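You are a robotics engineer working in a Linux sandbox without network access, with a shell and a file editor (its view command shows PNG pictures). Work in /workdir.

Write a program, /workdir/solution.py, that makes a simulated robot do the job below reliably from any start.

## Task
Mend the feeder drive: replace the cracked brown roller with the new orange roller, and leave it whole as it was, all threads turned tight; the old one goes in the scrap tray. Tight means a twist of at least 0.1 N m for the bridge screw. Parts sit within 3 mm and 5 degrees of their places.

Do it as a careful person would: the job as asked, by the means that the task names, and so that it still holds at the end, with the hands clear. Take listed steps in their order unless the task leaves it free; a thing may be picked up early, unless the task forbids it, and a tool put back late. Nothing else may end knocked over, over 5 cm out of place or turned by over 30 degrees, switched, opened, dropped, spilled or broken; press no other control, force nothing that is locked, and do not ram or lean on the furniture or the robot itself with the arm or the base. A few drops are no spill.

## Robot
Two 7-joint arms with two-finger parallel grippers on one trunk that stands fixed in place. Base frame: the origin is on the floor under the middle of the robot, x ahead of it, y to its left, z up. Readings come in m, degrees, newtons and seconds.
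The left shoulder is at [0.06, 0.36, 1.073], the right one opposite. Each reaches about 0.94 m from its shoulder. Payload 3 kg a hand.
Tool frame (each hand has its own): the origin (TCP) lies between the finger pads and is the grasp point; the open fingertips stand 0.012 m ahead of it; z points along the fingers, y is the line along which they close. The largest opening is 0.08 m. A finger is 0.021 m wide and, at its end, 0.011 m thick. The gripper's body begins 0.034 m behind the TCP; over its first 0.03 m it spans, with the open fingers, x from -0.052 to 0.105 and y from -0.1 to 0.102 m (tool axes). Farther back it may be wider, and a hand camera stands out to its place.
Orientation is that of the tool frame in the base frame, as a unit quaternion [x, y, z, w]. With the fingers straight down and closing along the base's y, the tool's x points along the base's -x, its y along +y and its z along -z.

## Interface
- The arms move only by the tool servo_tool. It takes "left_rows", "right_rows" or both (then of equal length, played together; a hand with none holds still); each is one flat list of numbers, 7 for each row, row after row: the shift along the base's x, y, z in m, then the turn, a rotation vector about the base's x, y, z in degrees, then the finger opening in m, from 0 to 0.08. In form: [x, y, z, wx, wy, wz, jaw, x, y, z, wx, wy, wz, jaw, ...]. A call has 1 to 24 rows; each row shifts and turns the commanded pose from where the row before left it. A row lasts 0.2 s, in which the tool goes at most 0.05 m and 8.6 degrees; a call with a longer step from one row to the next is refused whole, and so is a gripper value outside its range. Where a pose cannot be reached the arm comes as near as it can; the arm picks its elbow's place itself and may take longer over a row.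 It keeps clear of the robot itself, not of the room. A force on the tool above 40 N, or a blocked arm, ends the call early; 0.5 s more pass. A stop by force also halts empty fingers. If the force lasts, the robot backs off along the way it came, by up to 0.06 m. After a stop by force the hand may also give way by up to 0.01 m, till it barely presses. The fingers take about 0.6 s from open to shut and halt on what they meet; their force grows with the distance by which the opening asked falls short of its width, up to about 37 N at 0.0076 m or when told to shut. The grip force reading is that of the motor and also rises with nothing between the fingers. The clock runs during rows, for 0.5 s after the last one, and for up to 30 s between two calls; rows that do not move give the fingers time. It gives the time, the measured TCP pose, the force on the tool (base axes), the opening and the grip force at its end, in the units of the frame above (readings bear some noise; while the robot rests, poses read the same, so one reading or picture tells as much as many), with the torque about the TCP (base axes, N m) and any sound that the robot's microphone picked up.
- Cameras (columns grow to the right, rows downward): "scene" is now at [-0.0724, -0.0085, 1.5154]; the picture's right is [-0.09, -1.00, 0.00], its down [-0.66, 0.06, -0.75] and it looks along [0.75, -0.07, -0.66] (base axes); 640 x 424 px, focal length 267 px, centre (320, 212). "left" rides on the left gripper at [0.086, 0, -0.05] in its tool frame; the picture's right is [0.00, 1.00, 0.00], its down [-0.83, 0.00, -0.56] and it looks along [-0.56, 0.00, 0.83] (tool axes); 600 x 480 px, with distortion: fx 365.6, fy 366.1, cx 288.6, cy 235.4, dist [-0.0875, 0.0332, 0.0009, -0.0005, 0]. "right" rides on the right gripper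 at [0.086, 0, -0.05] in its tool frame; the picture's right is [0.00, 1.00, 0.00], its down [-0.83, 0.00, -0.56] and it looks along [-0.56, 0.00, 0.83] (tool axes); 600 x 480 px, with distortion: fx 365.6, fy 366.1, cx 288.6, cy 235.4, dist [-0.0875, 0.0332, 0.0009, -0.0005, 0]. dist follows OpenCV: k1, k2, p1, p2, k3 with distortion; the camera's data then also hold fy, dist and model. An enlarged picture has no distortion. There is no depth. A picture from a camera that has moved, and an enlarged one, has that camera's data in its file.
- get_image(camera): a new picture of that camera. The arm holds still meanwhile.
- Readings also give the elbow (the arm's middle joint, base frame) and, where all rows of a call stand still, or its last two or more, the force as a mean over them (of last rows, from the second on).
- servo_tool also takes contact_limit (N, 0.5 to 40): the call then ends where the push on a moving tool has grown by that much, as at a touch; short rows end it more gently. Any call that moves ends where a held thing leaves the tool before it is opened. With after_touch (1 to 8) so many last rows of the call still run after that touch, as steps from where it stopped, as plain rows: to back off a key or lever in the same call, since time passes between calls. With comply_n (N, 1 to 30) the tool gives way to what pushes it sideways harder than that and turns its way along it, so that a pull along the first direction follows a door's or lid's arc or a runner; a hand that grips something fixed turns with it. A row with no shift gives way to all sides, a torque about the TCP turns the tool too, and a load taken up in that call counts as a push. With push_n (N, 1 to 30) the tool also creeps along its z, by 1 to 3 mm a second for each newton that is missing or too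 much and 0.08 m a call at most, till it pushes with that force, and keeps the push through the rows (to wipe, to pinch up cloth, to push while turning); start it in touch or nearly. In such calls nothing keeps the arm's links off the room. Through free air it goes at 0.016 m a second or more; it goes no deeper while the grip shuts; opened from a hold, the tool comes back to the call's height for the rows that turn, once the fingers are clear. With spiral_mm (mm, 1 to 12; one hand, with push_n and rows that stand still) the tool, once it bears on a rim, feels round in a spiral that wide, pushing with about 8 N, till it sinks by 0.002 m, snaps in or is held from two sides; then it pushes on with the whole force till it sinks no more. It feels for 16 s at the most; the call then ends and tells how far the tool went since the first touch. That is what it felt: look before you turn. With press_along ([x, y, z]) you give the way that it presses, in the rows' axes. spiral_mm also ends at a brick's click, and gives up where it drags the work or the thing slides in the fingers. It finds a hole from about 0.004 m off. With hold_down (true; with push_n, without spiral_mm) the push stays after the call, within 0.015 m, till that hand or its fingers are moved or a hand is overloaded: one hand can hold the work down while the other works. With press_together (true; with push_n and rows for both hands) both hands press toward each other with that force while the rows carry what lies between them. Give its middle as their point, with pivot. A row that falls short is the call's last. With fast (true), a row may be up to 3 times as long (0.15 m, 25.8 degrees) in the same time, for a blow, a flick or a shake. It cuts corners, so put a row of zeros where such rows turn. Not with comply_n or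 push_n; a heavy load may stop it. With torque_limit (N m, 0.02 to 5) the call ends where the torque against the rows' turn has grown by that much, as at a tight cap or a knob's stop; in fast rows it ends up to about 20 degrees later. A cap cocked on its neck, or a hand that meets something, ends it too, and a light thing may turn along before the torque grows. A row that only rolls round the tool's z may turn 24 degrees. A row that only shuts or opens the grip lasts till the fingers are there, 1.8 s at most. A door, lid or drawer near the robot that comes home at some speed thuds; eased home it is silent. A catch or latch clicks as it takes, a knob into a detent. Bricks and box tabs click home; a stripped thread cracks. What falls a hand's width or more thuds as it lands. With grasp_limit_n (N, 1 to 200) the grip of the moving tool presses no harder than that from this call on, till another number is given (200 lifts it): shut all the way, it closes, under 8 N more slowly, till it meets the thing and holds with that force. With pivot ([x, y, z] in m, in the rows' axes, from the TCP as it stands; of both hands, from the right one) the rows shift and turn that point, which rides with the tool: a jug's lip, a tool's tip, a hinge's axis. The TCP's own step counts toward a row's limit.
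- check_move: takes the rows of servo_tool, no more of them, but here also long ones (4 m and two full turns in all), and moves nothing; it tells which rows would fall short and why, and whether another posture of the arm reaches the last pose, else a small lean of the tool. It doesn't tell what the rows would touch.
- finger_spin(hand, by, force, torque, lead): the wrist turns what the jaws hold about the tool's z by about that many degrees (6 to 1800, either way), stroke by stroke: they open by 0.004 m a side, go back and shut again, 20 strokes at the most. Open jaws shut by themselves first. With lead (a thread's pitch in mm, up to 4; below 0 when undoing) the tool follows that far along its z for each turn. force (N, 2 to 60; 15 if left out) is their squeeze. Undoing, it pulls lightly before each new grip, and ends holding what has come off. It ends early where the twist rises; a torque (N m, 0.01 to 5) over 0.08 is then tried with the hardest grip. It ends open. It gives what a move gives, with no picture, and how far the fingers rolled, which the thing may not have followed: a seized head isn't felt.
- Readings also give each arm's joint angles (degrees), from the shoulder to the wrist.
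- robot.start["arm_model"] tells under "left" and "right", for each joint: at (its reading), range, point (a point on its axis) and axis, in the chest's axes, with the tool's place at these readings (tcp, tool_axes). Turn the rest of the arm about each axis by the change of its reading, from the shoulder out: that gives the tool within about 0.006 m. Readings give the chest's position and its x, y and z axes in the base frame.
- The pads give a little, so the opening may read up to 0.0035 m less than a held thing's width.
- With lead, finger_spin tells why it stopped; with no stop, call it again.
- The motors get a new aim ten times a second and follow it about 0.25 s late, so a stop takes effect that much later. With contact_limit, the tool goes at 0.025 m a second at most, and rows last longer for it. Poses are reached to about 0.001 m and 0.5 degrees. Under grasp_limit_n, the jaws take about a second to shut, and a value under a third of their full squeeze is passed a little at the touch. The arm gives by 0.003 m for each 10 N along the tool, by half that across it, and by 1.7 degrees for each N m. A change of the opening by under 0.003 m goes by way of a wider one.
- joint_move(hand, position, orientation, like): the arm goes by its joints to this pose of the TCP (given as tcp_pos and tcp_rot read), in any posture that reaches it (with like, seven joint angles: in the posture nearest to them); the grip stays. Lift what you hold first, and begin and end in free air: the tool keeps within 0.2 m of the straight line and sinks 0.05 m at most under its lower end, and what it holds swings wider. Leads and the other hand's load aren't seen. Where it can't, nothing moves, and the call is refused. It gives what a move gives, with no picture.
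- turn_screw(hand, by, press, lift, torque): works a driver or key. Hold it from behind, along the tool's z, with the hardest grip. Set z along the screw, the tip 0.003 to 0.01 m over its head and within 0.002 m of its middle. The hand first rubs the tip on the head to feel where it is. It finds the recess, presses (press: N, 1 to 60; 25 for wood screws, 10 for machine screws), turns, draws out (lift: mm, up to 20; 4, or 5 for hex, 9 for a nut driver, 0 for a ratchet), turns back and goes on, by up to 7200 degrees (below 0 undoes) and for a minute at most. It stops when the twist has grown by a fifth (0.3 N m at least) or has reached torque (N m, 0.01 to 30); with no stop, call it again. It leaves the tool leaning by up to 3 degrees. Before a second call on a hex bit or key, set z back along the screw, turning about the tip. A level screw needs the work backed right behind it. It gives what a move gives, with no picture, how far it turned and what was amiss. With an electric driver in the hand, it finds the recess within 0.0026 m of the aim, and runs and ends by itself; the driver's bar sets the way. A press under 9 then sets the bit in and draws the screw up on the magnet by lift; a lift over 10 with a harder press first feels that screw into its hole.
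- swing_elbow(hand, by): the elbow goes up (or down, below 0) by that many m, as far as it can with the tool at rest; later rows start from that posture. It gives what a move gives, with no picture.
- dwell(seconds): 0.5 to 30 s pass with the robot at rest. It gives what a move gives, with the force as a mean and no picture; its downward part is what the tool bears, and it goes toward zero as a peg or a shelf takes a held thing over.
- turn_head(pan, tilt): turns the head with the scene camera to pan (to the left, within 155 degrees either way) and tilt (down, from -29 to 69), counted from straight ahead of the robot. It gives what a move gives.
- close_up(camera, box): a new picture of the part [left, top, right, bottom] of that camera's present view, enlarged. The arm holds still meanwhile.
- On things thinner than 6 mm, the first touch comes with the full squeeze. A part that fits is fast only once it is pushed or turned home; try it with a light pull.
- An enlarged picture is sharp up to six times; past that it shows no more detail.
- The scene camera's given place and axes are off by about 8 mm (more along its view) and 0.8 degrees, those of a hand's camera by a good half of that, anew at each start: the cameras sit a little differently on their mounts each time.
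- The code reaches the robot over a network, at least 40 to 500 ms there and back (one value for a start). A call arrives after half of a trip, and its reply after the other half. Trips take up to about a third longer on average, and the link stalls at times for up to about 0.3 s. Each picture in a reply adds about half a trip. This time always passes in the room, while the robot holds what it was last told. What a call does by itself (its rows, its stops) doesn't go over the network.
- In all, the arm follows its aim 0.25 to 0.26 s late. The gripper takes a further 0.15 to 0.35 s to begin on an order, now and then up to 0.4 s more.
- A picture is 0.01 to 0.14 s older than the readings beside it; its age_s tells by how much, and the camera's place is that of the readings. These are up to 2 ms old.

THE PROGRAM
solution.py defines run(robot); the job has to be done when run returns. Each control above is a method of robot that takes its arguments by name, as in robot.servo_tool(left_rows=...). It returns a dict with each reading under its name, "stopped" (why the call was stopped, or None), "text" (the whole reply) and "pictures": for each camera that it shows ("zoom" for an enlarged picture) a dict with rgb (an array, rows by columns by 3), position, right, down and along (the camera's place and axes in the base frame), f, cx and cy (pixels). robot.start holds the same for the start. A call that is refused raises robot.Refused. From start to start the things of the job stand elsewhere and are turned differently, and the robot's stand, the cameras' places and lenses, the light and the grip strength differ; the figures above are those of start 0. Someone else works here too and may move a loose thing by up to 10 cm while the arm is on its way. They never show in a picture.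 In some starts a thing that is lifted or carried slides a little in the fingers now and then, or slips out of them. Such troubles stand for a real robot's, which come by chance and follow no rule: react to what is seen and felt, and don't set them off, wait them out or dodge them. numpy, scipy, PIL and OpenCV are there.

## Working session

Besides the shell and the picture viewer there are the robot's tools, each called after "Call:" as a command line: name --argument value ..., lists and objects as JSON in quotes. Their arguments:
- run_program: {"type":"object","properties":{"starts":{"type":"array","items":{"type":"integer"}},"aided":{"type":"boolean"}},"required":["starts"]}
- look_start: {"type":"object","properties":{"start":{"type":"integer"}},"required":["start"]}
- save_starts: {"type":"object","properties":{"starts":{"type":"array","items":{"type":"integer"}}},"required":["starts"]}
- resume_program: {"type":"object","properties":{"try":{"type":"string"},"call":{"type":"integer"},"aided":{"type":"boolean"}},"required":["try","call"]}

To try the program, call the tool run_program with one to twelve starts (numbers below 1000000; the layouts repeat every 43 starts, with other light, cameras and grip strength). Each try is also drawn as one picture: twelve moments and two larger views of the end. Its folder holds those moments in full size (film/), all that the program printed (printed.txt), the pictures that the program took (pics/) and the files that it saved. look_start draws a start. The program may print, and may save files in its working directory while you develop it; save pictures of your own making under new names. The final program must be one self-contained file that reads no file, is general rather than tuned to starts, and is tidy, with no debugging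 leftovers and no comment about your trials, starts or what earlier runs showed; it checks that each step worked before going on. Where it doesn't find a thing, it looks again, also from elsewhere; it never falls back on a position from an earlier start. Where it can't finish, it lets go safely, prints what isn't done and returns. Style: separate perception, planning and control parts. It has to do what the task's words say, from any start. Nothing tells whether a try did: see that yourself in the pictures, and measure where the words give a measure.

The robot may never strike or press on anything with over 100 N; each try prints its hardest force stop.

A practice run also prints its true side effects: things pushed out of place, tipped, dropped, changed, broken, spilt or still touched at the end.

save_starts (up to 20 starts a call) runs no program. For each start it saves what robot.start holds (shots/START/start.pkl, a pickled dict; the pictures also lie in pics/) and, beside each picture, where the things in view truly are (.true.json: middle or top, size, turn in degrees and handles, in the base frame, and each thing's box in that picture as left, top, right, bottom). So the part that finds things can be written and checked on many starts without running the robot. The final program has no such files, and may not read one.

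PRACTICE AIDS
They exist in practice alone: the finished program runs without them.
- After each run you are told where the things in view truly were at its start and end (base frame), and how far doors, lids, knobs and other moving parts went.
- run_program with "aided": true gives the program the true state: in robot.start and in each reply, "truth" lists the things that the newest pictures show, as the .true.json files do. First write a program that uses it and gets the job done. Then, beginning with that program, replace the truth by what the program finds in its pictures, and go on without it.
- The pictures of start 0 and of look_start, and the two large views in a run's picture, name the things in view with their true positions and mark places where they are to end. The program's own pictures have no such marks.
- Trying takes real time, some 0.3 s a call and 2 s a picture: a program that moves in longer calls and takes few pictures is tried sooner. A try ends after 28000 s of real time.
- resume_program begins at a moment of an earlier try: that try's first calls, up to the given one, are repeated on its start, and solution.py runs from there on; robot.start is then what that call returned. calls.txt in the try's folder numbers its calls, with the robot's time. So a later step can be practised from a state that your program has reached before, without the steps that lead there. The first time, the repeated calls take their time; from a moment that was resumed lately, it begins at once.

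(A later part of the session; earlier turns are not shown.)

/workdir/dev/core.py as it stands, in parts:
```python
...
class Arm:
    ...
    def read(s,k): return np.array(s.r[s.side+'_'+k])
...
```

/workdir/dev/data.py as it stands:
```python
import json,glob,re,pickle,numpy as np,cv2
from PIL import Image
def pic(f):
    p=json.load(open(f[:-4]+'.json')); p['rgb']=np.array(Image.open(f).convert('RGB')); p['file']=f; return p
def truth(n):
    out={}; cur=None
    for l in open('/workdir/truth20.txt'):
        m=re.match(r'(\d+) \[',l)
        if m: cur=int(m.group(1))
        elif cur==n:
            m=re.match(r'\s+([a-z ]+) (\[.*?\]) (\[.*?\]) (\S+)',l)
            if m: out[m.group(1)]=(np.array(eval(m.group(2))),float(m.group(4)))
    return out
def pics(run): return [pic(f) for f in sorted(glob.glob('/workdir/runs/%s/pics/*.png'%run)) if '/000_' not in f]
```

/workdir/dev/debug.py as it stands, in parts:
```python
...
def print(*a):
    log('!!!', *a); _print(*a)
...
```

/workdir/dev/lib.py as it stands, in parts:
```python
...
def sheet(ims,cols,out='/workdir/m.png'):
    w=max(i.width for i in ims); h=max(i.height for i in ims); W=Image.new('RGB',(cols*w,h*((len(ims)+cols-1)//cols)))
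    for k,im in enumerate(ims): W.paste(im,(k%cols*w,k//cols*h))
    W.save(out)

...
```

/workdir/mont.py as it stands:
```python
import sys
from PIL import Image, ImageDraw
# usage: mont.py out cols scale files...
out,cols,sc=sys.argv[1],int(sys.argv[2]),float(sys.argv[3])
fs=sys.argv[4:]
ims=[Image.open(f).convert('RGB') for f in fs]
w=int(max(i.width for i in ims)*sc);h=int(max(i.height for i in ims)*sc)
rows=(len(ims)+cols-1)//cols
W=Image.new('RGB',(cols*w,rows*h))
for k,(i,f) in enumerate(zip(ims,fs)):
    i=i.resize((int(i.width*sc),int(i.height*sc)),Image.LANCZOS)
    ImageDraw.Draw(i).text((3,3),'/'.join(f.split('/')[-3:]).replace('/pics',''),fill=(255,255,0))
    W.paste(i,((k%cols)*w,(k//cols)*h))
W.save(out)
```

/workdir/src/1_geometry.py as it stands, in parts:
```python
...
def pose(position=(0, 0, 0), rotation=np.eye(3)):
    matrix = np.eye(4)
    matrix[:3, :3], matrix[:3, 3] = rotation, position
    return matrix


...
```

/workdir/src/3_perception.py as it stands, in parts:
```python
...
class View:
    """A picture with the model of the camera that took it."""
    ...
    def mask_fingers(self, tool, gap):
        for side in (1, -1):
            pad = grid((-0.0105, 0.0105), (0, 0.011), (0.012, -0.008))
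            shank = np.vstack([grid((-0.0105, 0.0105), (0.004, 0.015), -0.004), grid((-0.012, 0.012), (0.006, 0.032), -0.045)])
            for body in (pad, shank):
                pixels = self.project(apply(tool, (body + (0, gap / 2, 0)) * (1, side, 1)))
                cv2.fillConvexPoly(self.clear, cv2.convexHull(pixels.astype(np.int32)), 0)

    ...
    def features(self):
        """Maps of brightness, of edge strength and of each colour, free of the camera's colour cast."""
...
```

```bash
cd /workdir; grep -v "T: *$" runs/032_start5/log.txt | cut -c1-230 | awk '!/T:/' | head -150
```

```text
      mount left [ 91.4  -0.5 -55.5] [-34.29  -0.02  90.04]
      mount right [ 83.6   2.6 -45.4] [-34.23  -0.01  90.11]
===== 0 look over the bench
1 l survey.overviews.travel t5 [ 448.6  449.9 1079.5] y0/0.1 F [-0.4, 0.2, 0.5] Mz 0.03 g 0.0799 
2 r survey.overviews.travel t8 [ 450.1 -450.2 1080.1] y0/0.0 F [0.8, 0.3, 1.1] Mz -0.02 g 0.0798 
3 turn_head None look_over_bench.survey.overviews
4 get_image scene look_over_bench.survey.overviews
5 close_up scene look_over_bench.survey.overviews
      search light [639.  40. 740.] y-76 q1.24
      search red [786. 265. 740.] y-90 q1.05
      search yellow [ 768. -290.  740.] y0 q1.15
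      search orange [ 699. -167.  740.] y0 q0.75
6 r look_over_bench.calibrate.travel t18 [590.9  29.2 988.7] y14/0.1 F [-0.2, -0.7, 1.1] Mz 0.02 g 0.06 
7 r look_over_bench.calibrate.travel t19 [591.   29.1 988.6] y14/0.1 F [0.5, -0.5, -0.3] Mz 0.01 g 0.06 
8 get_image right look_over_bench.calibrate
      search light [647.  27. 740.] y-80 q1.12
9 r look_over_bench.calibrate.travel t23 [606.2  19.3 884.1] y-5/0.2 F [0.2, 0.5, 0.9] Mz 0.01 g 0.06 
10 get_image right look_over_bench.calibrate
      fit fit_drive [647.6  28.8 740.4] y-78.2/0.2 q0.91 d [-1.7  0.9  0.4]
      mount right [ 83.6   2.7 -45.8] [-34.02  -0.02  90.14]
11 r look_over_bench.calibrate.travel t26 [605.3  21.3 885.5] y27/0.1 F [-0.5, 0.3, -0.1] Mz 0.0 g 0.06 
12 get_image right look_over_bench.calibrate
      fit fit_drive [646.1  29.1 740. ] y-78.3/0.1 q0.93 d [-0.5 -0.7 -0.3]
      mount right [ 83.5   2.7 -45.9] [-33.95  -0.03  90.15]
13 l survey.overviews.travel t29 [ 448.7  450.2 1079.2] y0/0.1 F [0.0, 0.4, 0.1] Mz -0.01 g 0.0799 
14 r survey.overviews.travel t34 [ 460.8 -421.5 1080.1] y2/0.2 F [-0.2, -0.3, -0.3] Mz 0.0 g 0.06 
15 r survey.overviews.travel t36 [ 453.9 -450.9 1080.4] y0/0.1 F [-0.2, -0.1, -0.2] Mz 0.01 g 0.06 
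16 close_up scene look_over_bench.survey.overviews
      search red [795. 253. 740.] y-90 q1.04
      search yellow [ 777. -302.  740.] y0 q1.16
      search orange [ 708. -179.  740.] y0 q0.77
===== 16 bring the drive within reach
===== 16 undo the screws and take off the bridge
17 r straddle_screw.sight_drive.travel t42 [ 648.4   29.  1013.4] y12/0.2 F [0.5, -0.3, 0.0] Mz -0.02 g 0.0191 
18 r straddle_screw.sight_drive.travel t45 [648.   29.3 854.5] y12/0.2 F [-0.5, 0.4, -1.1] Mz -0.01 g 0.0191 
19 get_image right undo_screw.straddle_screw.sight_drive
      fit fit_drive [645.5  28.9 739.8] y-78.4/0.1 q0.88 d [ 0.  -0.5 -0.2]
20 r undo_screw.straddle_screw.move t47 [659.4 -40.7 825.8] y12/0.2 F [-0.4, -0.7, 1.0] Mz 0.01 g 0.0191 
21 r undo_screw.straddle_screw.roll t48 [661.1 -40.3 826.5] y-66/0.2 F [0.1, 0.3, 0.1] Mz -0.02 g 0.0191 
22 r undo_screw.straddle_screw.move t49 [660.6 -39.1 815.2] y-66/0.0 F [-0.7, -0.2, 0.6] Mz -0.01 g 0.0191 
23 r undo_screw.straddle_screw.feel t52 [660.2 -39.9 803.4] y-66/0.0 F [-0.2, -0.3, -0.1] Mz -0.03 g 0.0191 stopped in row 11 (right hand): touch
24 r undo_screw.straddle_screw.move t53 [661.2 -39.7 805.4] y-66/0.0 F [-0.1, 0.7, -0.4] Mz 0.0 g 0.0191 
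25 r open_drive.undo_screw.grip t54 [661.3 -39.6 805.5] y-66/0.2 F [0.4, 0.5, 0.2] Mz 0.02 g 0.009 
26 r open_drive.undo_screw.roll t57 [661.  -39.9 807.2] y225/0.3 F [-3.8, 0.5, -3.5] Mz -0.02 g 0.009 
27 r open_drive.undo_screw.grip t59 [661.  -39.9 807.3] y225/0.2 F [0.0, -0.9, -0.7] Mz 0.03 g 0.0193 
28 r open_drive.undo_screw.roll t62 [659.8 -40.8 805.3] y-66/0.3 F [0.1, -0.5, 0.4] Mz 0.0 g 0.0193 
29 r open_drive.undo_screw.grip t64 [659.6 -40.5 805.5] y-66/0.2 F [-0.5, -0.4, -0.2] Mz -0.01 g 0.0093 
30 r open_drive.undo_screw.roll t67 [659.7 -39.4 806. ] y225/0.4 F [-4.0, -1.0, -0.5] Mz 0.02 g 0.0093 
31 r open_drive.undo_screw.grip t68 [659.7 -39.3 806. ] y225/0.3 F [-0.3, -0.2, 0.0] Mz 0.0 g 0.0191 
32 r open_drive.undo_screw.roll t72 [659.6 -40.2 805.5] y-66/0.1 F [-0.8, 0.2, 0.9] Mz 0.01 g 0.0191 
33 r open_drive.undo_screw.grip t73 [659.1 -39.8 805.8] y-66/0.3 F [-2.0, -0.7, 0.2] Mz 0.02 g 0.0091 
34 r open_drive.undo_screw.roll t76 [660.2 -39.6 807.6] y225/0.1 F [-3.1, -0.3, 0.0] Mz 0.0 g 0.0091 
35 r open_drive.undo_screw.grip t78 [659.3 -40.  806.7] y224/0.4 F [0.3, -0.2, -0.3] Mz -0.01 g 0.0188 
36 r open_drive.undo_screw.roll t81 [658.7 -41.  805.9] y-66/0.2 F [0.8, -1.1, -0.4] Mz 0.05 g 0.0188 
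37 r open_drive.undo_screw.grip t82 [659.4 -41.1 805.3] y-66/0.3 F [-0.7, -0.1, 0.4] Mz 0.0 g 0.0097 
38 r open_drive.undo_screw.roll t86 [659.5 -39.8 806.5] y224/0.1 F [-0.1, -1.1, -0.3] Mz -0.01 g 0.0097 
39 r open_drive.undo_screw.grip t87 [659.6 -39.8 806.5] y224/0.1 F [0.0, -0.4, 0.1] Mz -0.02 g 0.0187 
40 r open_drive.undo_screw.roll t90 [661.4 -39.9 805.7] y-66/0.1 F [0.9, 0.3, 0.3] Mz 0.04 g 0.0187 
41 r open_drive.undo_screw.grip t92 [661.  -40.3 805.5] y-66/0.2 F [-1.8, -1.2, 0.6] Mz -0.02 g 0.0095 
42 r open_drive.undo_screw.roll t95 [660.4 -40.4 807.5] y225/0.1 F [-2.0, -0.6, -0.1] Mz 0.01 g 0.0094 
43 r open_drive.undo_screw.screw_holds t96 [660.7 -39.8 807.2] y225/0.1 F [-0.7, 0.1, -0.3] Mz 0.01 g 0.0094 
44 r undo_screw.screw_holds.move t98 [660.5 -41.5 809.8] y225/0.1 F [-0.3, -0.3, 0.4] Mz -0.02 g 0.0094 
45 r undo_screw.screw_holds.move t99 [659.9 -40.4 807.4] y225/0.1 F [0.3, 0.5, 0.2] Mz 0.03 g 0.0094 
46 r open_drive.undo_screw.grip t100 [659.9 -40.4 807.4] y225/0.1 F [-0.3, 0.5, -0.4] Mz -0.05 g 0.0193 
47 r undo_screw.leave_screw.move t101 [661.5 -41.5 837.5] y225/0.1 F [-0.6, 0.6, -0.9] Mz -0.02 g 0.0193 
48 r undo_screw.leave_screw.roll t104 [658.7 -40.2 836.9] y12/0.3 F [-0.6, -0.4, 0.6] Mz 0.03 g 0.0193 
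49 r straddle_screw.sight_drive.travel t106 [646.   28.7 855.4] y12/0.3 F [0.7, 0.1, 0.0] Mz 0.0 g 0.0193 
50 get_image right undo_screw.straddle_screw.sight_drive
      fit fit_drive [647.1  28.8 739.7] y-78.5/0.1 q0.90 d [ 0.4  1.6 -0.1]
51 r undo_screw.straddle_screw.move t108 [633.1  97.  823.9] y12/0.3 F [-0.3, -0.2, 0.5] Mz 0.0 g 0.0193 
52 r undo_screw.straddle_screw.roll t109 [633.   97.7 826.1] y-56/0.4 F [-0.4, 0.3, 0.3] Mz -0.01 g 0.0193 
53 r undo_screw.straddle_screw.move t110 [632.6  98.3 815.1] y-55/0.4 F [0.3, 1.3, 0.0] Mz 0.0 g 0.0193 
54 r undo_screw.straddle_screw.feel t113 [634.3  95.9 805.3] y-55/0.4 F [-0.8, -0.2, -0.3] Mz -0.03 g 0.0193 stopped in row 11 (right hand): touch
55 r undo_screw.straddle_screw.move t114 [633.3  96.8 805.1] y-55/0.4 F [0.5, 0.5, 0.3] Mz 0.02 g 0.0193 
56 r open_drive.undo_screw.grip t115 [632.9  96.5 805.1] y-55/0.4 F [-3.3, -3.2, 1.3] Mz -0.01 g 0.0091 
57 r open_drive.undo_screw.roll t118 [632.5  95.4 806.4] y235/0.2 F [-5.8, -2.3, -1.7] Mz -0.01 g 0.0092 
58 r open_drive.undo_screw.grip t120 [632.5  95.4 806.5] y235/0.1 F [-0.5, -0.6, 0.0] Mz 0.02 g 0.0192 
59 r open_drive.undo_screw.roll t123 [634.1  96.8 804.8] y-55/0.5 F [0.5, -0.9, -0.1] Mz 0.04 g 0.0192 
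60 r open_drive.undo_screw.grip t125 [633.6  97.  804.8] y-55/0.6 F [-2.3, -1.8, 0.3] Mz -0.01 g 0.0093 
61 r open_drive.undo_screw.roll t128 [632.8  97.6 806.3] y236/0.3 F [-3.2, -0.3, 0.5] Mz -0.03 g 0.0093 
62 r open_drive.undo_screw.grip t129 [633.6  96.4 806.1] y235/0.5 F [0.0, 1.1, 0.5] Mz 0.0 g 0.0192 
63 r open_drive.undo_screw.roll t133 [633.8  97.6 804.7] y-55/0.4 F [-0.1, -0.1, -0.7] Mz 0.0 g 0.0192 
64 r open_drive.undo_screw.grip t134 [633.5  97.4 804.8] y-55/0.3 F [-2.6, -0.4, -0.2] Mz 0.01 g 0.0095 
65 r open_drive.undo_screw.roll t137 [632.3  97.2 806.5] y235/0.5 F [-3.8, -1.1, -0.5] Mz -0.02 g 0.0095 
66 r open_drive.undo_screw.grip t139 [633.3  97.  807.8] y235/0.2 F [-0.3, 0.3, 0.5] Mz 0.01 g 0.0195 
67 r open_drive.undo_screw.roll t142 [632.4  96.2 805.8] y-56/0.4 F [0.5, 0.6, -0.8] Mz 0.0 g 0.0195 
68 r open_drive.undo_screw.grip t144 [632.5  96.1 805.7] y-55/0.4 F [0.1, 0.8, 0.0] Mz -0.02 g 0.0096 
69 r open_drive.undo_screw.roll t147 [631.6  97.3 806.4] y236/0.3 F [-4.3, -2.2, -1.1] Mz 0.04 g 0.0096 
70 r open_drive.undo_screw.grip t149 [631.6  97.3 806.5] y236/0.1 F [-0.1, -0.1, 0.2] Mz -0.01 g 0.0188 
71 r open_drive.undo_screw.roll t152 [633.5  96.5 805.2] y-56/0.3 F [0.4, -0.5, 0.3] Mz 0.05 g 0.0188 
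72 r open_drive.undo_screw.grip t153 [633.3  96.4 805.1] y-55/0.3 F [-0.9, -0.8, 0.5] Mz 0.01 g 0.0095 
73 r open_drive.undo_screw.roll t157 [633.6  98.2 807.3] y235/0.4 F [-0.1, 1.8, 0.3] Mz -0.03 g 0.0095 
74 r open_drive.undo_screw.screw_holds t158 [633.7  98.3 807.3] y235/0.4 F [-0.3, 0.8, 0.0] Mz 0.0 g 0.0095 
75 r undo_screw.screw_holds.move t160 [633.5  97.6 808.5] y235/0.4 F [0.0, 0.6, 0.5] Mz 0.0 g 0.0095 
76 r undo_screw.screw_holds.move t160 [633.6  97.3 806.7] y235/0.4 F [-0.7, 0.0, 0.9] Mz 0.0 g 0.0095 
77 r open_drive.undo_screw.grip t162 [633.6  97.2 806.7] y235/0.4 F [0.5, 0.0, 0.3] Mz 0.0 g 0.0184 
78 r undo_screw.leave_screw.move t163 [633.2  97.  837.1] y235/0.4 F [0.1, -1.0, -0.2] Mz 0.02 g 0.0184 
79 r undo_screw.leave_screw.roll t166 [633.4  97.2 837.1] y11/0.1 F [-0.9, 0.0, -0.7] Mz 0.05 g 0.0184 
80 r take_off.sight_drive.travel t168 [645.5  30.4 853.3] y11/0.1 F [0.8, 0.2, 0.2] Mz 0.01 g 0.0294 
81 get_image right open_drive.take_off.sight_drive
      fit fit_drive [646.8  28.1 740.3] y-78.8/0.1 q0.89 d [ 0.6 -0.4  0.6]
82 r open_drive.take_off.move t169 [647.1  29.1 837.4] y11/0.3 F [-0.5, -0.4, 1.0] Mz -0.02 g 0.0294 
83 r open_drive.take_off.feel t172 [646.5  29.7 806.9] y11/0.1 F [0.4, -0.4, 0.2] Mz 0.0 g 0.0294 
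84 r open_drive.take_off.grip t173 [646.5  29.6 806.9] y11/0.1 F [-1.0, 0.3, -0.7] Mz -0.03 g 0.0154 
85 r open_drive.take_off.feel t174 [647.2  28.1 811.2] y11/0.1 F [-1.1, -0.1, -1.3] Mz 0.02 g 0.0154 
86 r open_drive.take_off.feel t176 [646.5  28.1 829.1] y11/0.1 F [-0.7, 0.4, -1.3] Mz 0.0 g 0.0154 
87 r take_off.lay_down.travel t179 [ 629.6 -199.1  785.2] y30/0.1 F [0.3, 0.5, -0.2] Mz 0.03 g 0.0154 
88 r take_off.lay_down.feel t182 [ 630.6 -198.3  760. ] y30/0.1 F [-0.2, -0.1, -1.3] Mz 0.01 g 0.0154 stopped in row 10 (right hand): touch
89 r take_off.lay_down.grip t184 [ 630.6 -198.3  760.1] y30/0.0 F [0.4, 0.0, -0.1] Mz 0.0 g 0.0297 
90 r take_off.lay_down.move t185 [ 630.3 -199.6  799.8] y30/0.2 F [0.0, -0.1, 0.2] Mz -0.02 g 0.0297 
===== 90 take off the spacer
91 r take_off.sight_drive.travel t188 [650.6   5.  831. ] y11/0.1 F [-0.1, 0.6, 0.2] Mz -0.01 g 0.0316 
92 get_image right take_off.sight_drive
      fit fit_drive [647.   28.8 740.3] y-78.8/0.0 q0.84 d [-0.6  0.3  0. ]
93 r take_off.move t190 [649.9   6.9 820.2] y11/0.2 F [0.5, 0.5, 0.5] Mz -0.01 g 0.0316 
94 r take_off.feel t192 [652.4   6.9 790.2] y11/0.1 F [-0.3, 0.1, 0.8] Mz 0.0 g 0.0316 
95 r take_off.grip t193 [651.1   6.1 789.6] y11/0.2 F [-0.5, -0.4, 0.0] Mz 0.0 g 0.0188 
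96 r take_off.feel t194 [650.1   5.4 794.5] y11/0.2 F [0.1, 0.6, -0.8] Mz 0.0 g 0.0188 
97 r take_off.feel t196 [651.    5.4 821.9] y11/0.2 F [0.7, -0.3, -0.8] Mz -0.01 g 0.0188 
98 r take_off.lay_down.travel t201 [ 615.4 -305.4  778.1] y30/0.1 F [-0.1, -0.9, -0.7] Mz 0.01 g 0.0188 
99 r take_off.lay_down.feel t203 [ 614.6 -304.5  751.6] y30/0.1 F [-0.8, 0.6, -0.1] Mz -0.01 g 0.0188 stopped in row 10 (right hand): touch
100 r take_off.lay_down.grip t205 [ 614.5 -304.5  751.6] y30/0.3 F [-0.5, 0.0, 0.7] Mz -0.01 g 0.0316 
101 r take_off.lay_down.move t206 [ 614.8 -304.4  793.5] y30/0.2 F [-1.1, -0.1, 0.7] Mz -0.01 g 0.0316 
===== 101 take off the cracked roller
102 r take_off.sight_drive.travel t210 [650.1   5.7 831.7] y76/0.3 F [0.0, -0.3, 0.1] Mz 0.01 g 0.0458 
103 get_image right take_off.sight_drive
      fit fit_drive [647.2  29.1 739.9] y-78.9/0.2 q0.84 d [-0.2  0.3 -0.4]
104 r take_off.move t211 [650.9   5.8 806.2] y76/0.3 F [-1.5, 0.7, -0.2] Mz 0.01 g 0.0458 
105 r take_off.feel t214 [650.9   7.6 775.7] y76/0.3 F [0.3, -0.5, 0.6] Mz 0.0 g 0.0458 
106 r take_off.grip t215 [651.    7.5 775.8] y76/0.3 F [0.3, -0.3, -0.1] Mz 0.0 g 0.0347 
107 r take_off.feel t216 [651.   8. 780.] y76/0.3 F [-0.5, 0.0, -0.4] Mz 0.0 g 0.0347 
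108 r take_off.feel t219 [651.9   8.3 826.1] y76/0.3 F [1.6, 0.3, -0.6] Mz -0.02 g 0.0347 
109 r take_off.lay_down.travel t223 [ 675.9 -140.7  780.1] y90/0.4 F [0.6, 0.1, -0.1] Mz 0.03 g 0.0347 
110 r take_off.lay_down.feel t225 [ 675.3 -140.2  756.8] y90/0.4 F [0.4, -0.7, -0.6] Mz -0.02 g 0.0347 stopped in row 10 (right hand): touch
111 r take_off.lay_down.grip t227 [ 675.3 -140.1  756.8] y90/0.4 F [-1.2, -0.6, -0.3] Mz 0.02 g 0.0458 
112 r take_off.lay_down.move t228 [ 675.  -140.3  797.2] y90/0.4 F [0.7, -0.4, 0.2] Mz 0.03 g 0.0458 
===== 112 put the cracked roller in the scrap tray
113 r scrap_old_roller.travel t233 [ 449.3 -448.8 1078.7] y-0/0.0 F [-0.9, -0.8, -0.1] Mz -0.01 g 0.0458 
114 r scrap_old_roller.travel t235 [ 449.6 -448.5 1078.4] y0/0.3 F [-0.5, -0.6, 0.6] Mz 0.02 g 0.0458 
115 l scrap_old_roller.pick_up.travel t240 [ 672.  -135.9 1080.7] y-45/3.2 F [0.6, 0.1, -0.2] Mz 0.0 g 0.0554 left hand out of reach, approached as far as the arm can: row 24 (row 24: the arm is stretched; short by 0.005 m and 0.0
116 l scrap_old_roller.pick_up.travel t244 [ 673.3 -136.   804. ] y-45/3.1 F [0.9, -0.4, -0.1] Mz -0.01 g 0.0554 
117 get_image left scrap_old_roller.pick_up
      search brown [ 678. -143.  740.] y0 q0.95
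      fit fit_lying [ 674.4 -141.   740. ] y0.0/0.0 q0.81 d [-3.6  2.  -0. ]
118 l scrap_old_roller.pick_up.move t245 [ 673.9 -140.6  782.4] y-45/2.9 F [0.3, -0.8, 1.0] Mz -0.04 g 0.0554 
119 l scrap_old_roller.pick_up.feel t247 [ 674.5 -141.1  756.2] y-45/3.1 F [0.5, -1.4, 0.6] Mz -0.01 g 0.0554 
120 l scrap_old_roller.pick_up.grip t249 [ 673.9 -139.6  756.7] y-45/3.1 F [0.7, -0.2, -0.5] Mz 0.0 g 0.0346 
121 l scrap_old_roller.pick_up.move t250 [ 674.8 -139.7  778. ] y-45/3.1 F [-0.3, -0.7, -0.1] Mz 0.0 g 0.0346 
122 l scrap_old_roller.travel t255 [794.  252.5 861.1] y-15/0.1 F [0.6, -0.8, -0.1] Mz -0.02 g 0.0346 
123 get_image left scrap_old_roller
```

View /workdir/runs/032_start5/film.png

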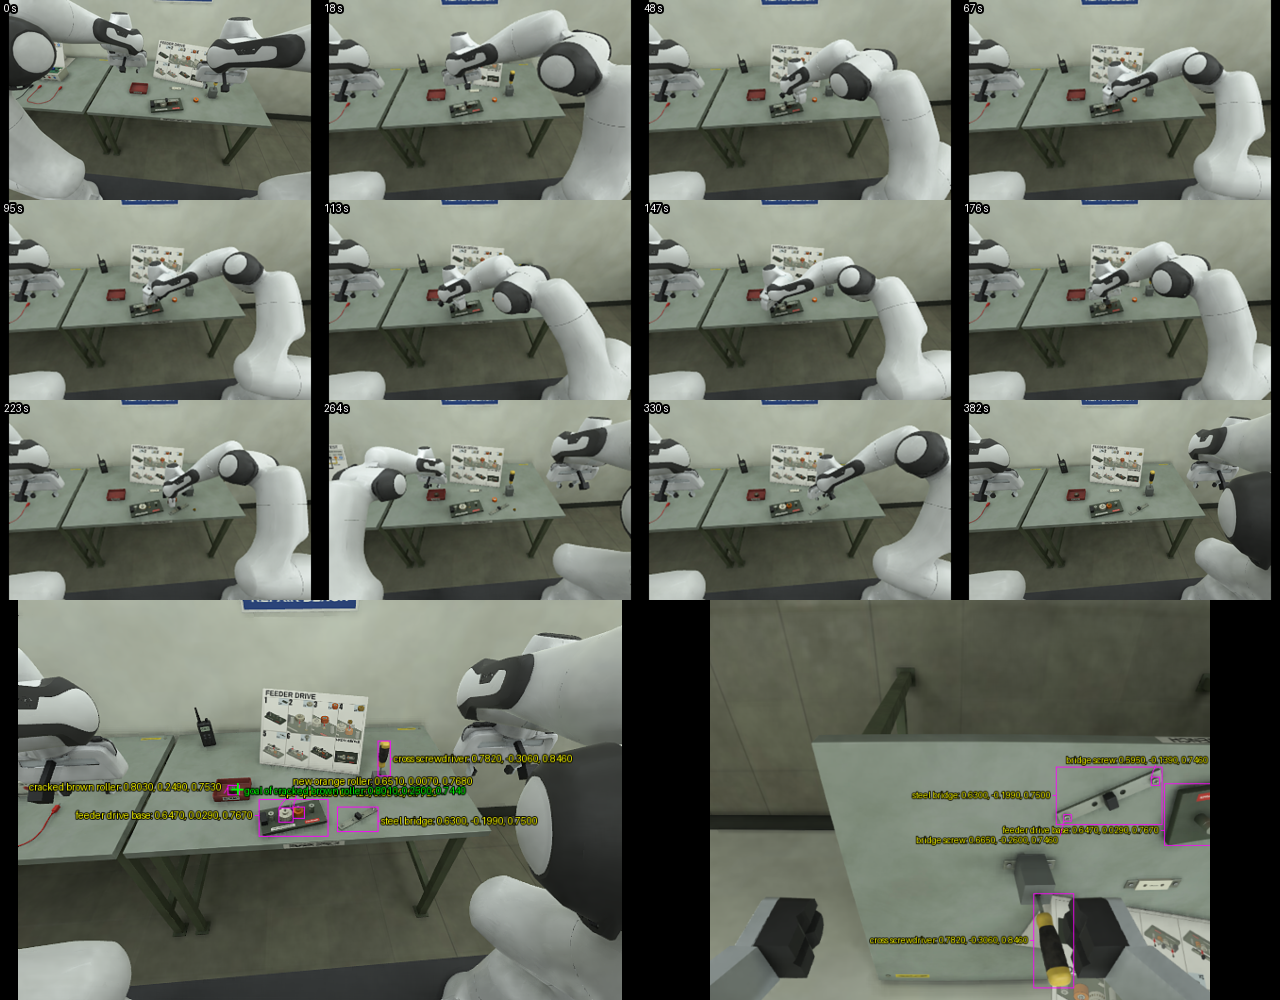

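```bash
cd /workdir; grep -v "T: *$" runs/032_start5/log.txt | cut -c1-230 | awk '!/T:/' | sed -n 150,260p; ls runs/032_start5/pics | grep png | tr '\n' ' '
```

```text
123 get_image left scrap_old_roller
      search red [803. 249. 740.] y-90 q1.11
124 l scrap_old_roller.travel t258 [802.5 249.2 789.6] y-15/0.1 F [-0.8, 0.2, -0.9] Mz 0.01 g 0.0346 
125 l scrap_old_roller.feel t261 [802.3 249.8 761.9] y-15/0.1 F [0.9, -0.5, 0.4] Mz 0.02 g 0.0346 stopped in row 9 (left hand): touch
126 l scrap_old_roller.grip t262 [802.3 249.8 761.8] y-15/0.1 F [-0.3, -0.3, -0.4] Mz 0.0 g 0.0466 
127 l scrap_old_roller.travel t264 [803.6 248.6 839.7] y-15/0.2 F [0.6, 0.3, 0.2] Mz 0.0 g 0.0466 
128 get_image left scrap_old_roller
      search brown [823. 212. 743.] y0 q0.83
129 l scrap_old_roller.travel t270 [ 450.8  449.7 1079.8] y0/0.3 F [0.5, -0.3, -0.2] Mz -0.01 g 0.0466 
130 l scrap_old_roller.travel t272 [ 450.8  449.8 1080.1] y0/0.2 F [0.4, -0.2, -0.2] Mz 0.0 g 0.0466 
===== 130 put on the new roller
131 r put_on.pick_up.travel t277 [ 706.5 -179.7  879.7] y-30/0.1 F [0.0, 0.1, -0.1] Mz -0.02 g 0.0562 
132 r put_on.pick_up.travel t279 [ 704.8 -179.5  806.2] y-30/0.1 F [0.3, 0.5, 0.2] Mz -0.03 g 0.0562 
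133 get_image right put_on.pick_up
      search orange [ 720. -182.  740.] y0 q0.99
      fit fit_lying [ 718.  -180.8  740. ] y-0.0/0.0 q0.98 d [-2.   1.2 -0. ]
134 r put_on.pick_up.move t280 [ 718.3 -180.8  782.6] y-30/0.3 F [0.8, 0.0, 0.7] Mz -0.04 g 0.0562 
135 r put_on.pick_up.feel t282 [ 716.8 -180.5  755.7] y-30/0.3 F [-0.7, -0.7, -0.2] Mz 0.02 g 0.0562 
136 r put_on.pick_up.grip t284 [ 716.8 -180.7  755.6] y-30/0.3 F [-0.2, -0.7, 0.5] Mz 0.0 g 0.035 
137 r put_on.pick_up.move t285 [ 717.4 -180.7  776.8] y-30/0.3 F [-0.3, -1.0, 0.5] Mz -0.03 g 0.035 
138 r put_on.sight_drive.travel t290 [653.5   6.4 821.4] y76/0.2 F [0.6, -0.4, 0.0] Mz 0.01 g 0.035 
139 get_image right put_on.sight_drive
      fit fit_drive [646.6  29.  740.2] y-78.9/0.1 q0.79 d [-0.  -0.6  0.4]
      fit fit_held [652.6   7.  822.4] y-104.1/0.3 q0.98 d [-0.3  0.   0.3]
      fit fit_held [652.5   6.7 822.6] y-104.1/0.2 q0.98 d [-0.  0.  0.]
140 r put_on.move t292 [651.5   6.1 817. ] y76/0.3 F [-1.0, -0.3, -0.8] Mz -0.03 g 0.035 
141 r put_on.feel t295 [651.2   7.2 775.7] y76/0.4 F [-2.5, -0.9, 2.5] Mz -0.02 g 0.035 
142 r put_on.grip t297 [651.3   7.1 775.8] y76/0.3 F [0.4, 0.1, 1.2] Mz 0.0 g 0.0459 
143 r put_on.move t299 [650.7   7.1 812.5] y76/0.3 F [0.3, 0.3, 0.0] Mz 0.01 g 0.0459 
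===== 143 put on the spacer
144 r put_on.pick_up.travel t303 [ 615.9 -305.8  800.7] y15/0.3 F [1.1, -0.1, 0.3] Mz -0.02 g 0.0421 
145 get_image right put_on.pick_up
      search yellow [ 615. -305.  740.] y0 q1.06
      fit fit_lying [ 615.6 -304.9  740. ] y0.0/0.0 q0.86 d [ 0.6  0.1 -0. ]
146 r put_on.pick_up.move t304 [ 615.1 -305.2  777.6] y15/0.4 F [-0.3, 0.9, -0.4] Mz -0.01 g 0.0421 
147 r put_on.pick_up.feel t306 [ 614.2 -304.8  752.4] y15/0.4 F [0.1, 0.2, 0.1] Mz -0.02 g 0.0421 
148 r put_on.pick_up.grip t308 [ 614.3 -304.8  752.2] y15/0.3 F [-0.6, -0.3, 2.6] Mz -0.02 g 0.0177 
149 r put_on.pick_up.move t309 [ 613.3 -304.6  772.2] y15/0.4 F [0.7, -0.7, -1.5] Mz 0.02 g 0.0176 
150 r put_on.sight_drive.travel t313 [648.8   6.3 819. ] y11/0.2 F [-0.3, -0.5, 0.4] Mz -0.01 g 0.0176 
151 get_image right put_on.sight_drive
      fit fit_drive [647.3  29.2 740.2] y-78.8/0.0 q0.81 d [-0.1  0.7 -0.1]
      fit fit_held [651.3   6.9 819.6] y-168.9/0.2 q1.00 d [-1.5  0.   0.3]
      fit fit_held [649.9   6.6 819.8] y-168.9/0.2 q1.00 d [-0.1 -0.   0. ]
152 r put_on.move t315 [648.    4.8 812.8] y11/0.2 F [-0.8, -0.4, 0.4] Mz -0.01 g 0.0176 
153 r put_on.feel t317 [649.6   5.7 789.3] y11/0.3 F [1.6, 0.3, 3.4] Mz -0.01 g 0.0176 
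154 r put_on.grip t319 [649.6   5.7 789.2] y11/0.2 F [-0.7, 0.0, -0.4] Mz 0.01 g 0.0323 
155 r put_on.move t321 [650.6   5.  826.9] y11/0.2 F [-0.6, 0.4, -0.1] Mz 0.02 g 0.0323 
===== 155 put on the bridge
156 r put_on.pick_up.travel t324 [ 629.4 -200.9  807.7] y30/0.3 F [0.0, 0.1, -1.0] Mz -0.01 g 0.0398 
157 get_image right put_on.pick_up
      search dark [606. -84. 740.] y-168 q0.76
      fit fit_lying [605.1 -86.  740. ] y-168.7/0.0 q0.27 d [1.2 1.7 0. ]
      search dark [ 618. -122.  756.] y-81 q0.63
      fit fit_lying [ 625.7 -120.7  756. ] y-78.6/0.0 q0.18 d [-0.1  7.8 -0. ]
!!! Trying to put on the bridge: the bridge isn't where it was
158 l recover.withdraw.grip t326 [ 450.5  449.9 1080.2] y0/0.2 F [0.3, 0.8, -0.6] Mz 0.03 g 0.0545 
159 r recover.withdraw.grip t328 [ 629.4 -200.9  807.7] y30/0.3 F [0.2, -0.3, 0.2] Mz 0.0 g 0.0475 
160 r recover.withdraw.move t330 [ 629.8 -200.5  856.4] y30/0.3 F [0.0, 0.3, -1.2] Mz -0.02 g 0.0475 
161 l survey.overviews.travel t332 [ 449.6  450.6 1079.6] y0/0.2 F [-0.3, 0.2, 0.3] Mz -0.03 g 0.0545 
162 r survey.overviews.travel t337 [ 449.6 -448.8 1079.7] y0/0.5 F [0.1, 0.7, -1.3] Mz -0.02 g 0.0475 
163 close_up scene recover.survey.overviews
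      search light [645.  28. 740.] y-76 q1.20
      search red [795. 250. 740.] y-90 q0.90
      search yellow [ 777. -302.  740.] y0 q1.16
      search dark [ 928. -354.  740.] y-12 q1.01
!!! Trying to put on the bridge: the bridge is out of reach
164 l recover.withdraw.grip t343 [ 449.7  448.9 1079.9] y0/0.2 F [0.5, -0.3, -0.5] Mz 0.03 g 0.0623 
165 r recover.withdraw.grip t345 [ 451.2 -449.7 1079.7] y0/0.4 F [-0.6, 0.0, 0.0] Mz -0.01 g 0.0555 
166 l survey.overviews.travel t347 [ 450.1  449.4 1079.9] y0/0.4 F [0.5, 0.1, 0.4] Mz 0.01 g 0.0623 
167 r survey.overviews.travel t349 [ 450.2 -449.3 1080. ] y0/0.3 F [-0.1, 0.8, -0.1] Mz 0.0 g 0.0555 
168 close_up scene recover.survey.overviews
      search light [645.  28. 740.] y-76 q1.20
      search red [795. 247. 740.] y-90 q0.89
      search yellow [ 777. -302.  740.] y0 q1.15
      search dark [ 928. -354.  740.] y-12 q1.01
!!! Trying to put on the bridge: the bridge is out of reach
169 l recover.withdraw.grip t355 [ 450.2  449.4 1080. ] y0/0.4 F [0.6, 0.2, -0.3] Mz 0.01 g 0.0705 
170 r recover.withdraw.grip t356 [ 450.2 -449.4 1080. ] y0/0.3 F [-0.4, -0.3, 0.5] Mz -0.03 g 0.0637 
171 l survey.overviews.travel t358 [ 450.4  450.2 1079.3] y-0/0.3 F [-0.6, -0.1, -0.3] Mz -0.01 g 0.0705 
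172 r survey.overviews.travel t360 [ 451.2 -450.5 1080.4] y-0/0.4 F [-0.4, -0.5, 0.0] Mz -0.01 g 0.0637 
173 close_up scene recover.survey.overviews
      search light [645.  28. 740.] y-76 q1.20
      search red [795. 250. 740.] y-90 q0.90
      search yellow [ 777. -302.  740.] y0 q1.15
      search dark [ 928. -354.  740.] y-12 q1.01
!!! Trying to put on the bridge: the bridge is out of reach
174 l recover.withdraw.grip t366 [ 450.3  450.2 1079.3] y-0/0.3 F [-1.2, -0.3, -0.4] Mz 0.02 g 0.0781 
175 r recover.withdraw.grip t367 [ 451.2 -450.5 1080.4] y-0/0.4 F [-0.3, 1.0, -0.8] Mz 0.0 g 0.0717 
176 l survey.overviews.travel t369 [ 449.9  449.9 1081.4] y-0/0.3 F [-0.5, -0.3, 1.1] Mz 0.0 g 0.0781 
177 r survey.overviews.travel t371 [ 448.5 -449.3 1080.8] y-0/0.4 F [0.1, 0.6, -0.2] Mz 0.01 g 0.0717 
178 close_up scene recover.survey.overviews
      search light [645.  28. 740.] y-76 q1.20
      search red [795. 250. 740.] y-90 q0.90
      search yellow [ 777. -302.  740.] y0 q1.15
      search dark [ 928. -354.  740.] y-12 q1.01
!!! Trying to put on the bridge: the bridge is out of reach
179 l leave.withdraw.grip t377 [ 449.9  450.  1081.4] y-0/0.3 F [0.4, -0.3, 0.5] Mz -0.03 g 0.0781 
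180 r leave.withdraw.grip t378 [ 448.5 -449.3 1080.8] y0/0.5 F [0.3, -0.5, 0.7] Mz 0.03 g 0.0797 
181 l leave.travel t380 [ 451.2  450.8 1077.8] y0/0.4 F [-0.4, -1.0, 0.0] Mz -0.01 g 0.0781 
182 r leave.travel t382 [ 451.6 -449.5 1079.3] y0/0.2 F [-0.2, 0.0, 0.2] Mz -0.01 g 0.0797 
!!! Not done: put on the bridge; run in the screws; tighten the screws; put the screwdriver back; put the drive back in its place
000_left.png 000_right.png 000_scene.png 005_scene.png 006_zoom.png 010_right.png 012_right.png 015_right.png 020_zoom.png 024_right.png 065_right.png 103_right.png 116_right.png 129_right.png 145_left.png 152_left.png 158_left.png 164_right.png 170_right.png 177_right.png 184_right.png 190_right.png 197_zoom.png 203_zoom.png 208_zoom.png 214_zoom.png 
```

```bash
cd /workdir; python3 mont.py m.png 3 1 runs/032_start5/pics/{190_right,158_left,197_zoom}.png; python3 -c "
from PIL import Image; print(Image.open('runs/032_start5/pics/197_zoom.png').size)"
```

```text
(640, 424)
```

View /workdir/m.png

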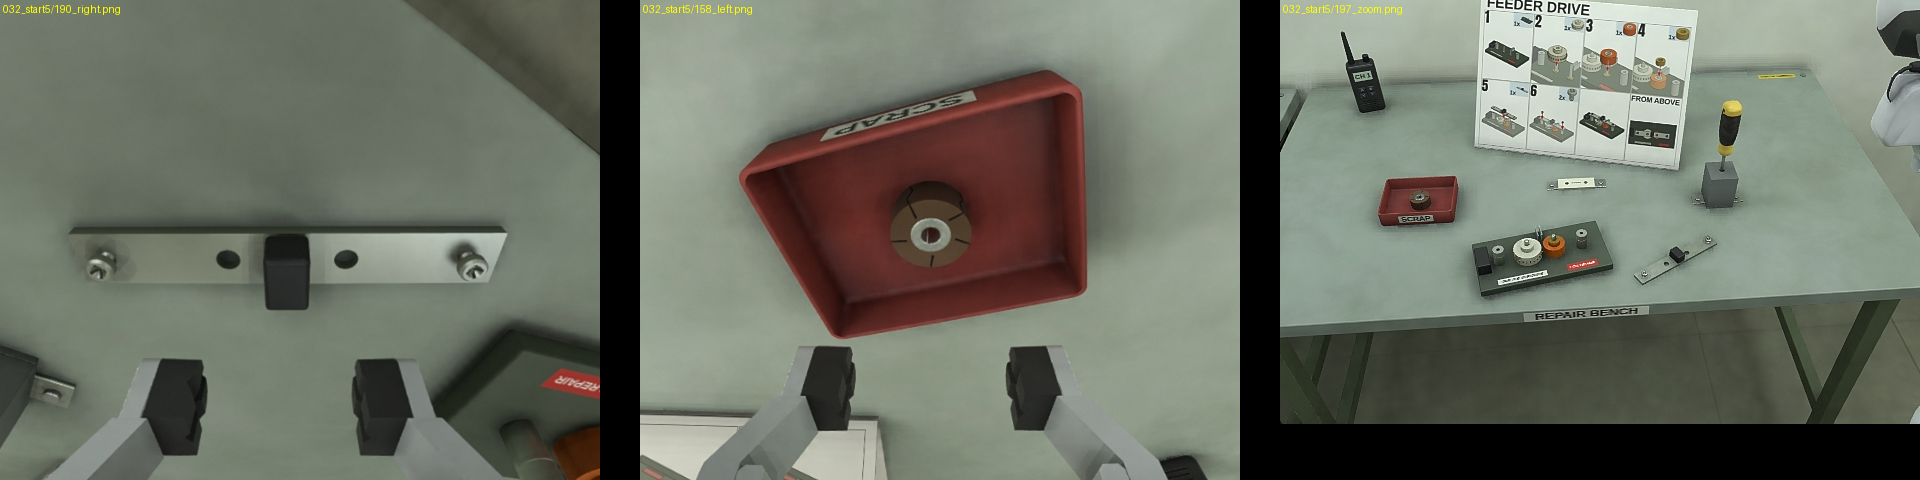

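```bash
cd /workdir; cat >> dev/lib.py <<'EOF'
def runviews(run):
    """[(meta, View)] for the hand pictures of a run"""
    import json
    meta=pickle.load(open(f'/workdir/runs/{run}/meta.pkl','rb'))
    files=[f for f in sorted(glob.glob(f'/workdir/runs/{run}/pics/*.png')) if '/000_' not in f and ('_right' in f or '_left' in f or ('_zoom' in f and data.pic(f)['position'][2]<1.35))]
    out=[]
    for (n,m),f in zip(sorted(meta.items()),files):
        aim=pose((m['aim'][:3,3]),m['measured'][:3,:3]); v=View(data.pic(f),aim@m['mount']); v.file=f
        if '_zoom' not in f: v.mask_fingers(aim,m['gap'])
        m['n']=n; m['aim']=aim; out.append((m,v))
    return out
EOF
cat > dev/t15.py <<'EOF'
exec(open('/workdir/dev/lib.py').read())
V=runviews('032_start5'); m,v=V[-1]; print(v.file)
print(v.features['light'][265,287], v.features['light'][150,287], v.features['light'][255,180])
z=View(data.pic('/workdir/runs/032_start5/pics/197_zoom.png')); print(z.features['light'][254,398],z.features['light'][280,398])
ims=[]
for w in (v,z):
  for k in ('light','edge','dark'):
    a=w.features[k]; a=(a+1.5)/2 if k=='light' else a
    ims.append(Image.fromarray(np.uint8(np.clip(a,0,1)*255)).convert('RGB'))
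sheet(ims,3)
EOF
python3 dev/t15.py
```

```text
/workdir/runs/032_start5/pics/190_right.png
-0.9032626 -0.16514537 -0.010696011
-0.9482165 -0.031882837
```

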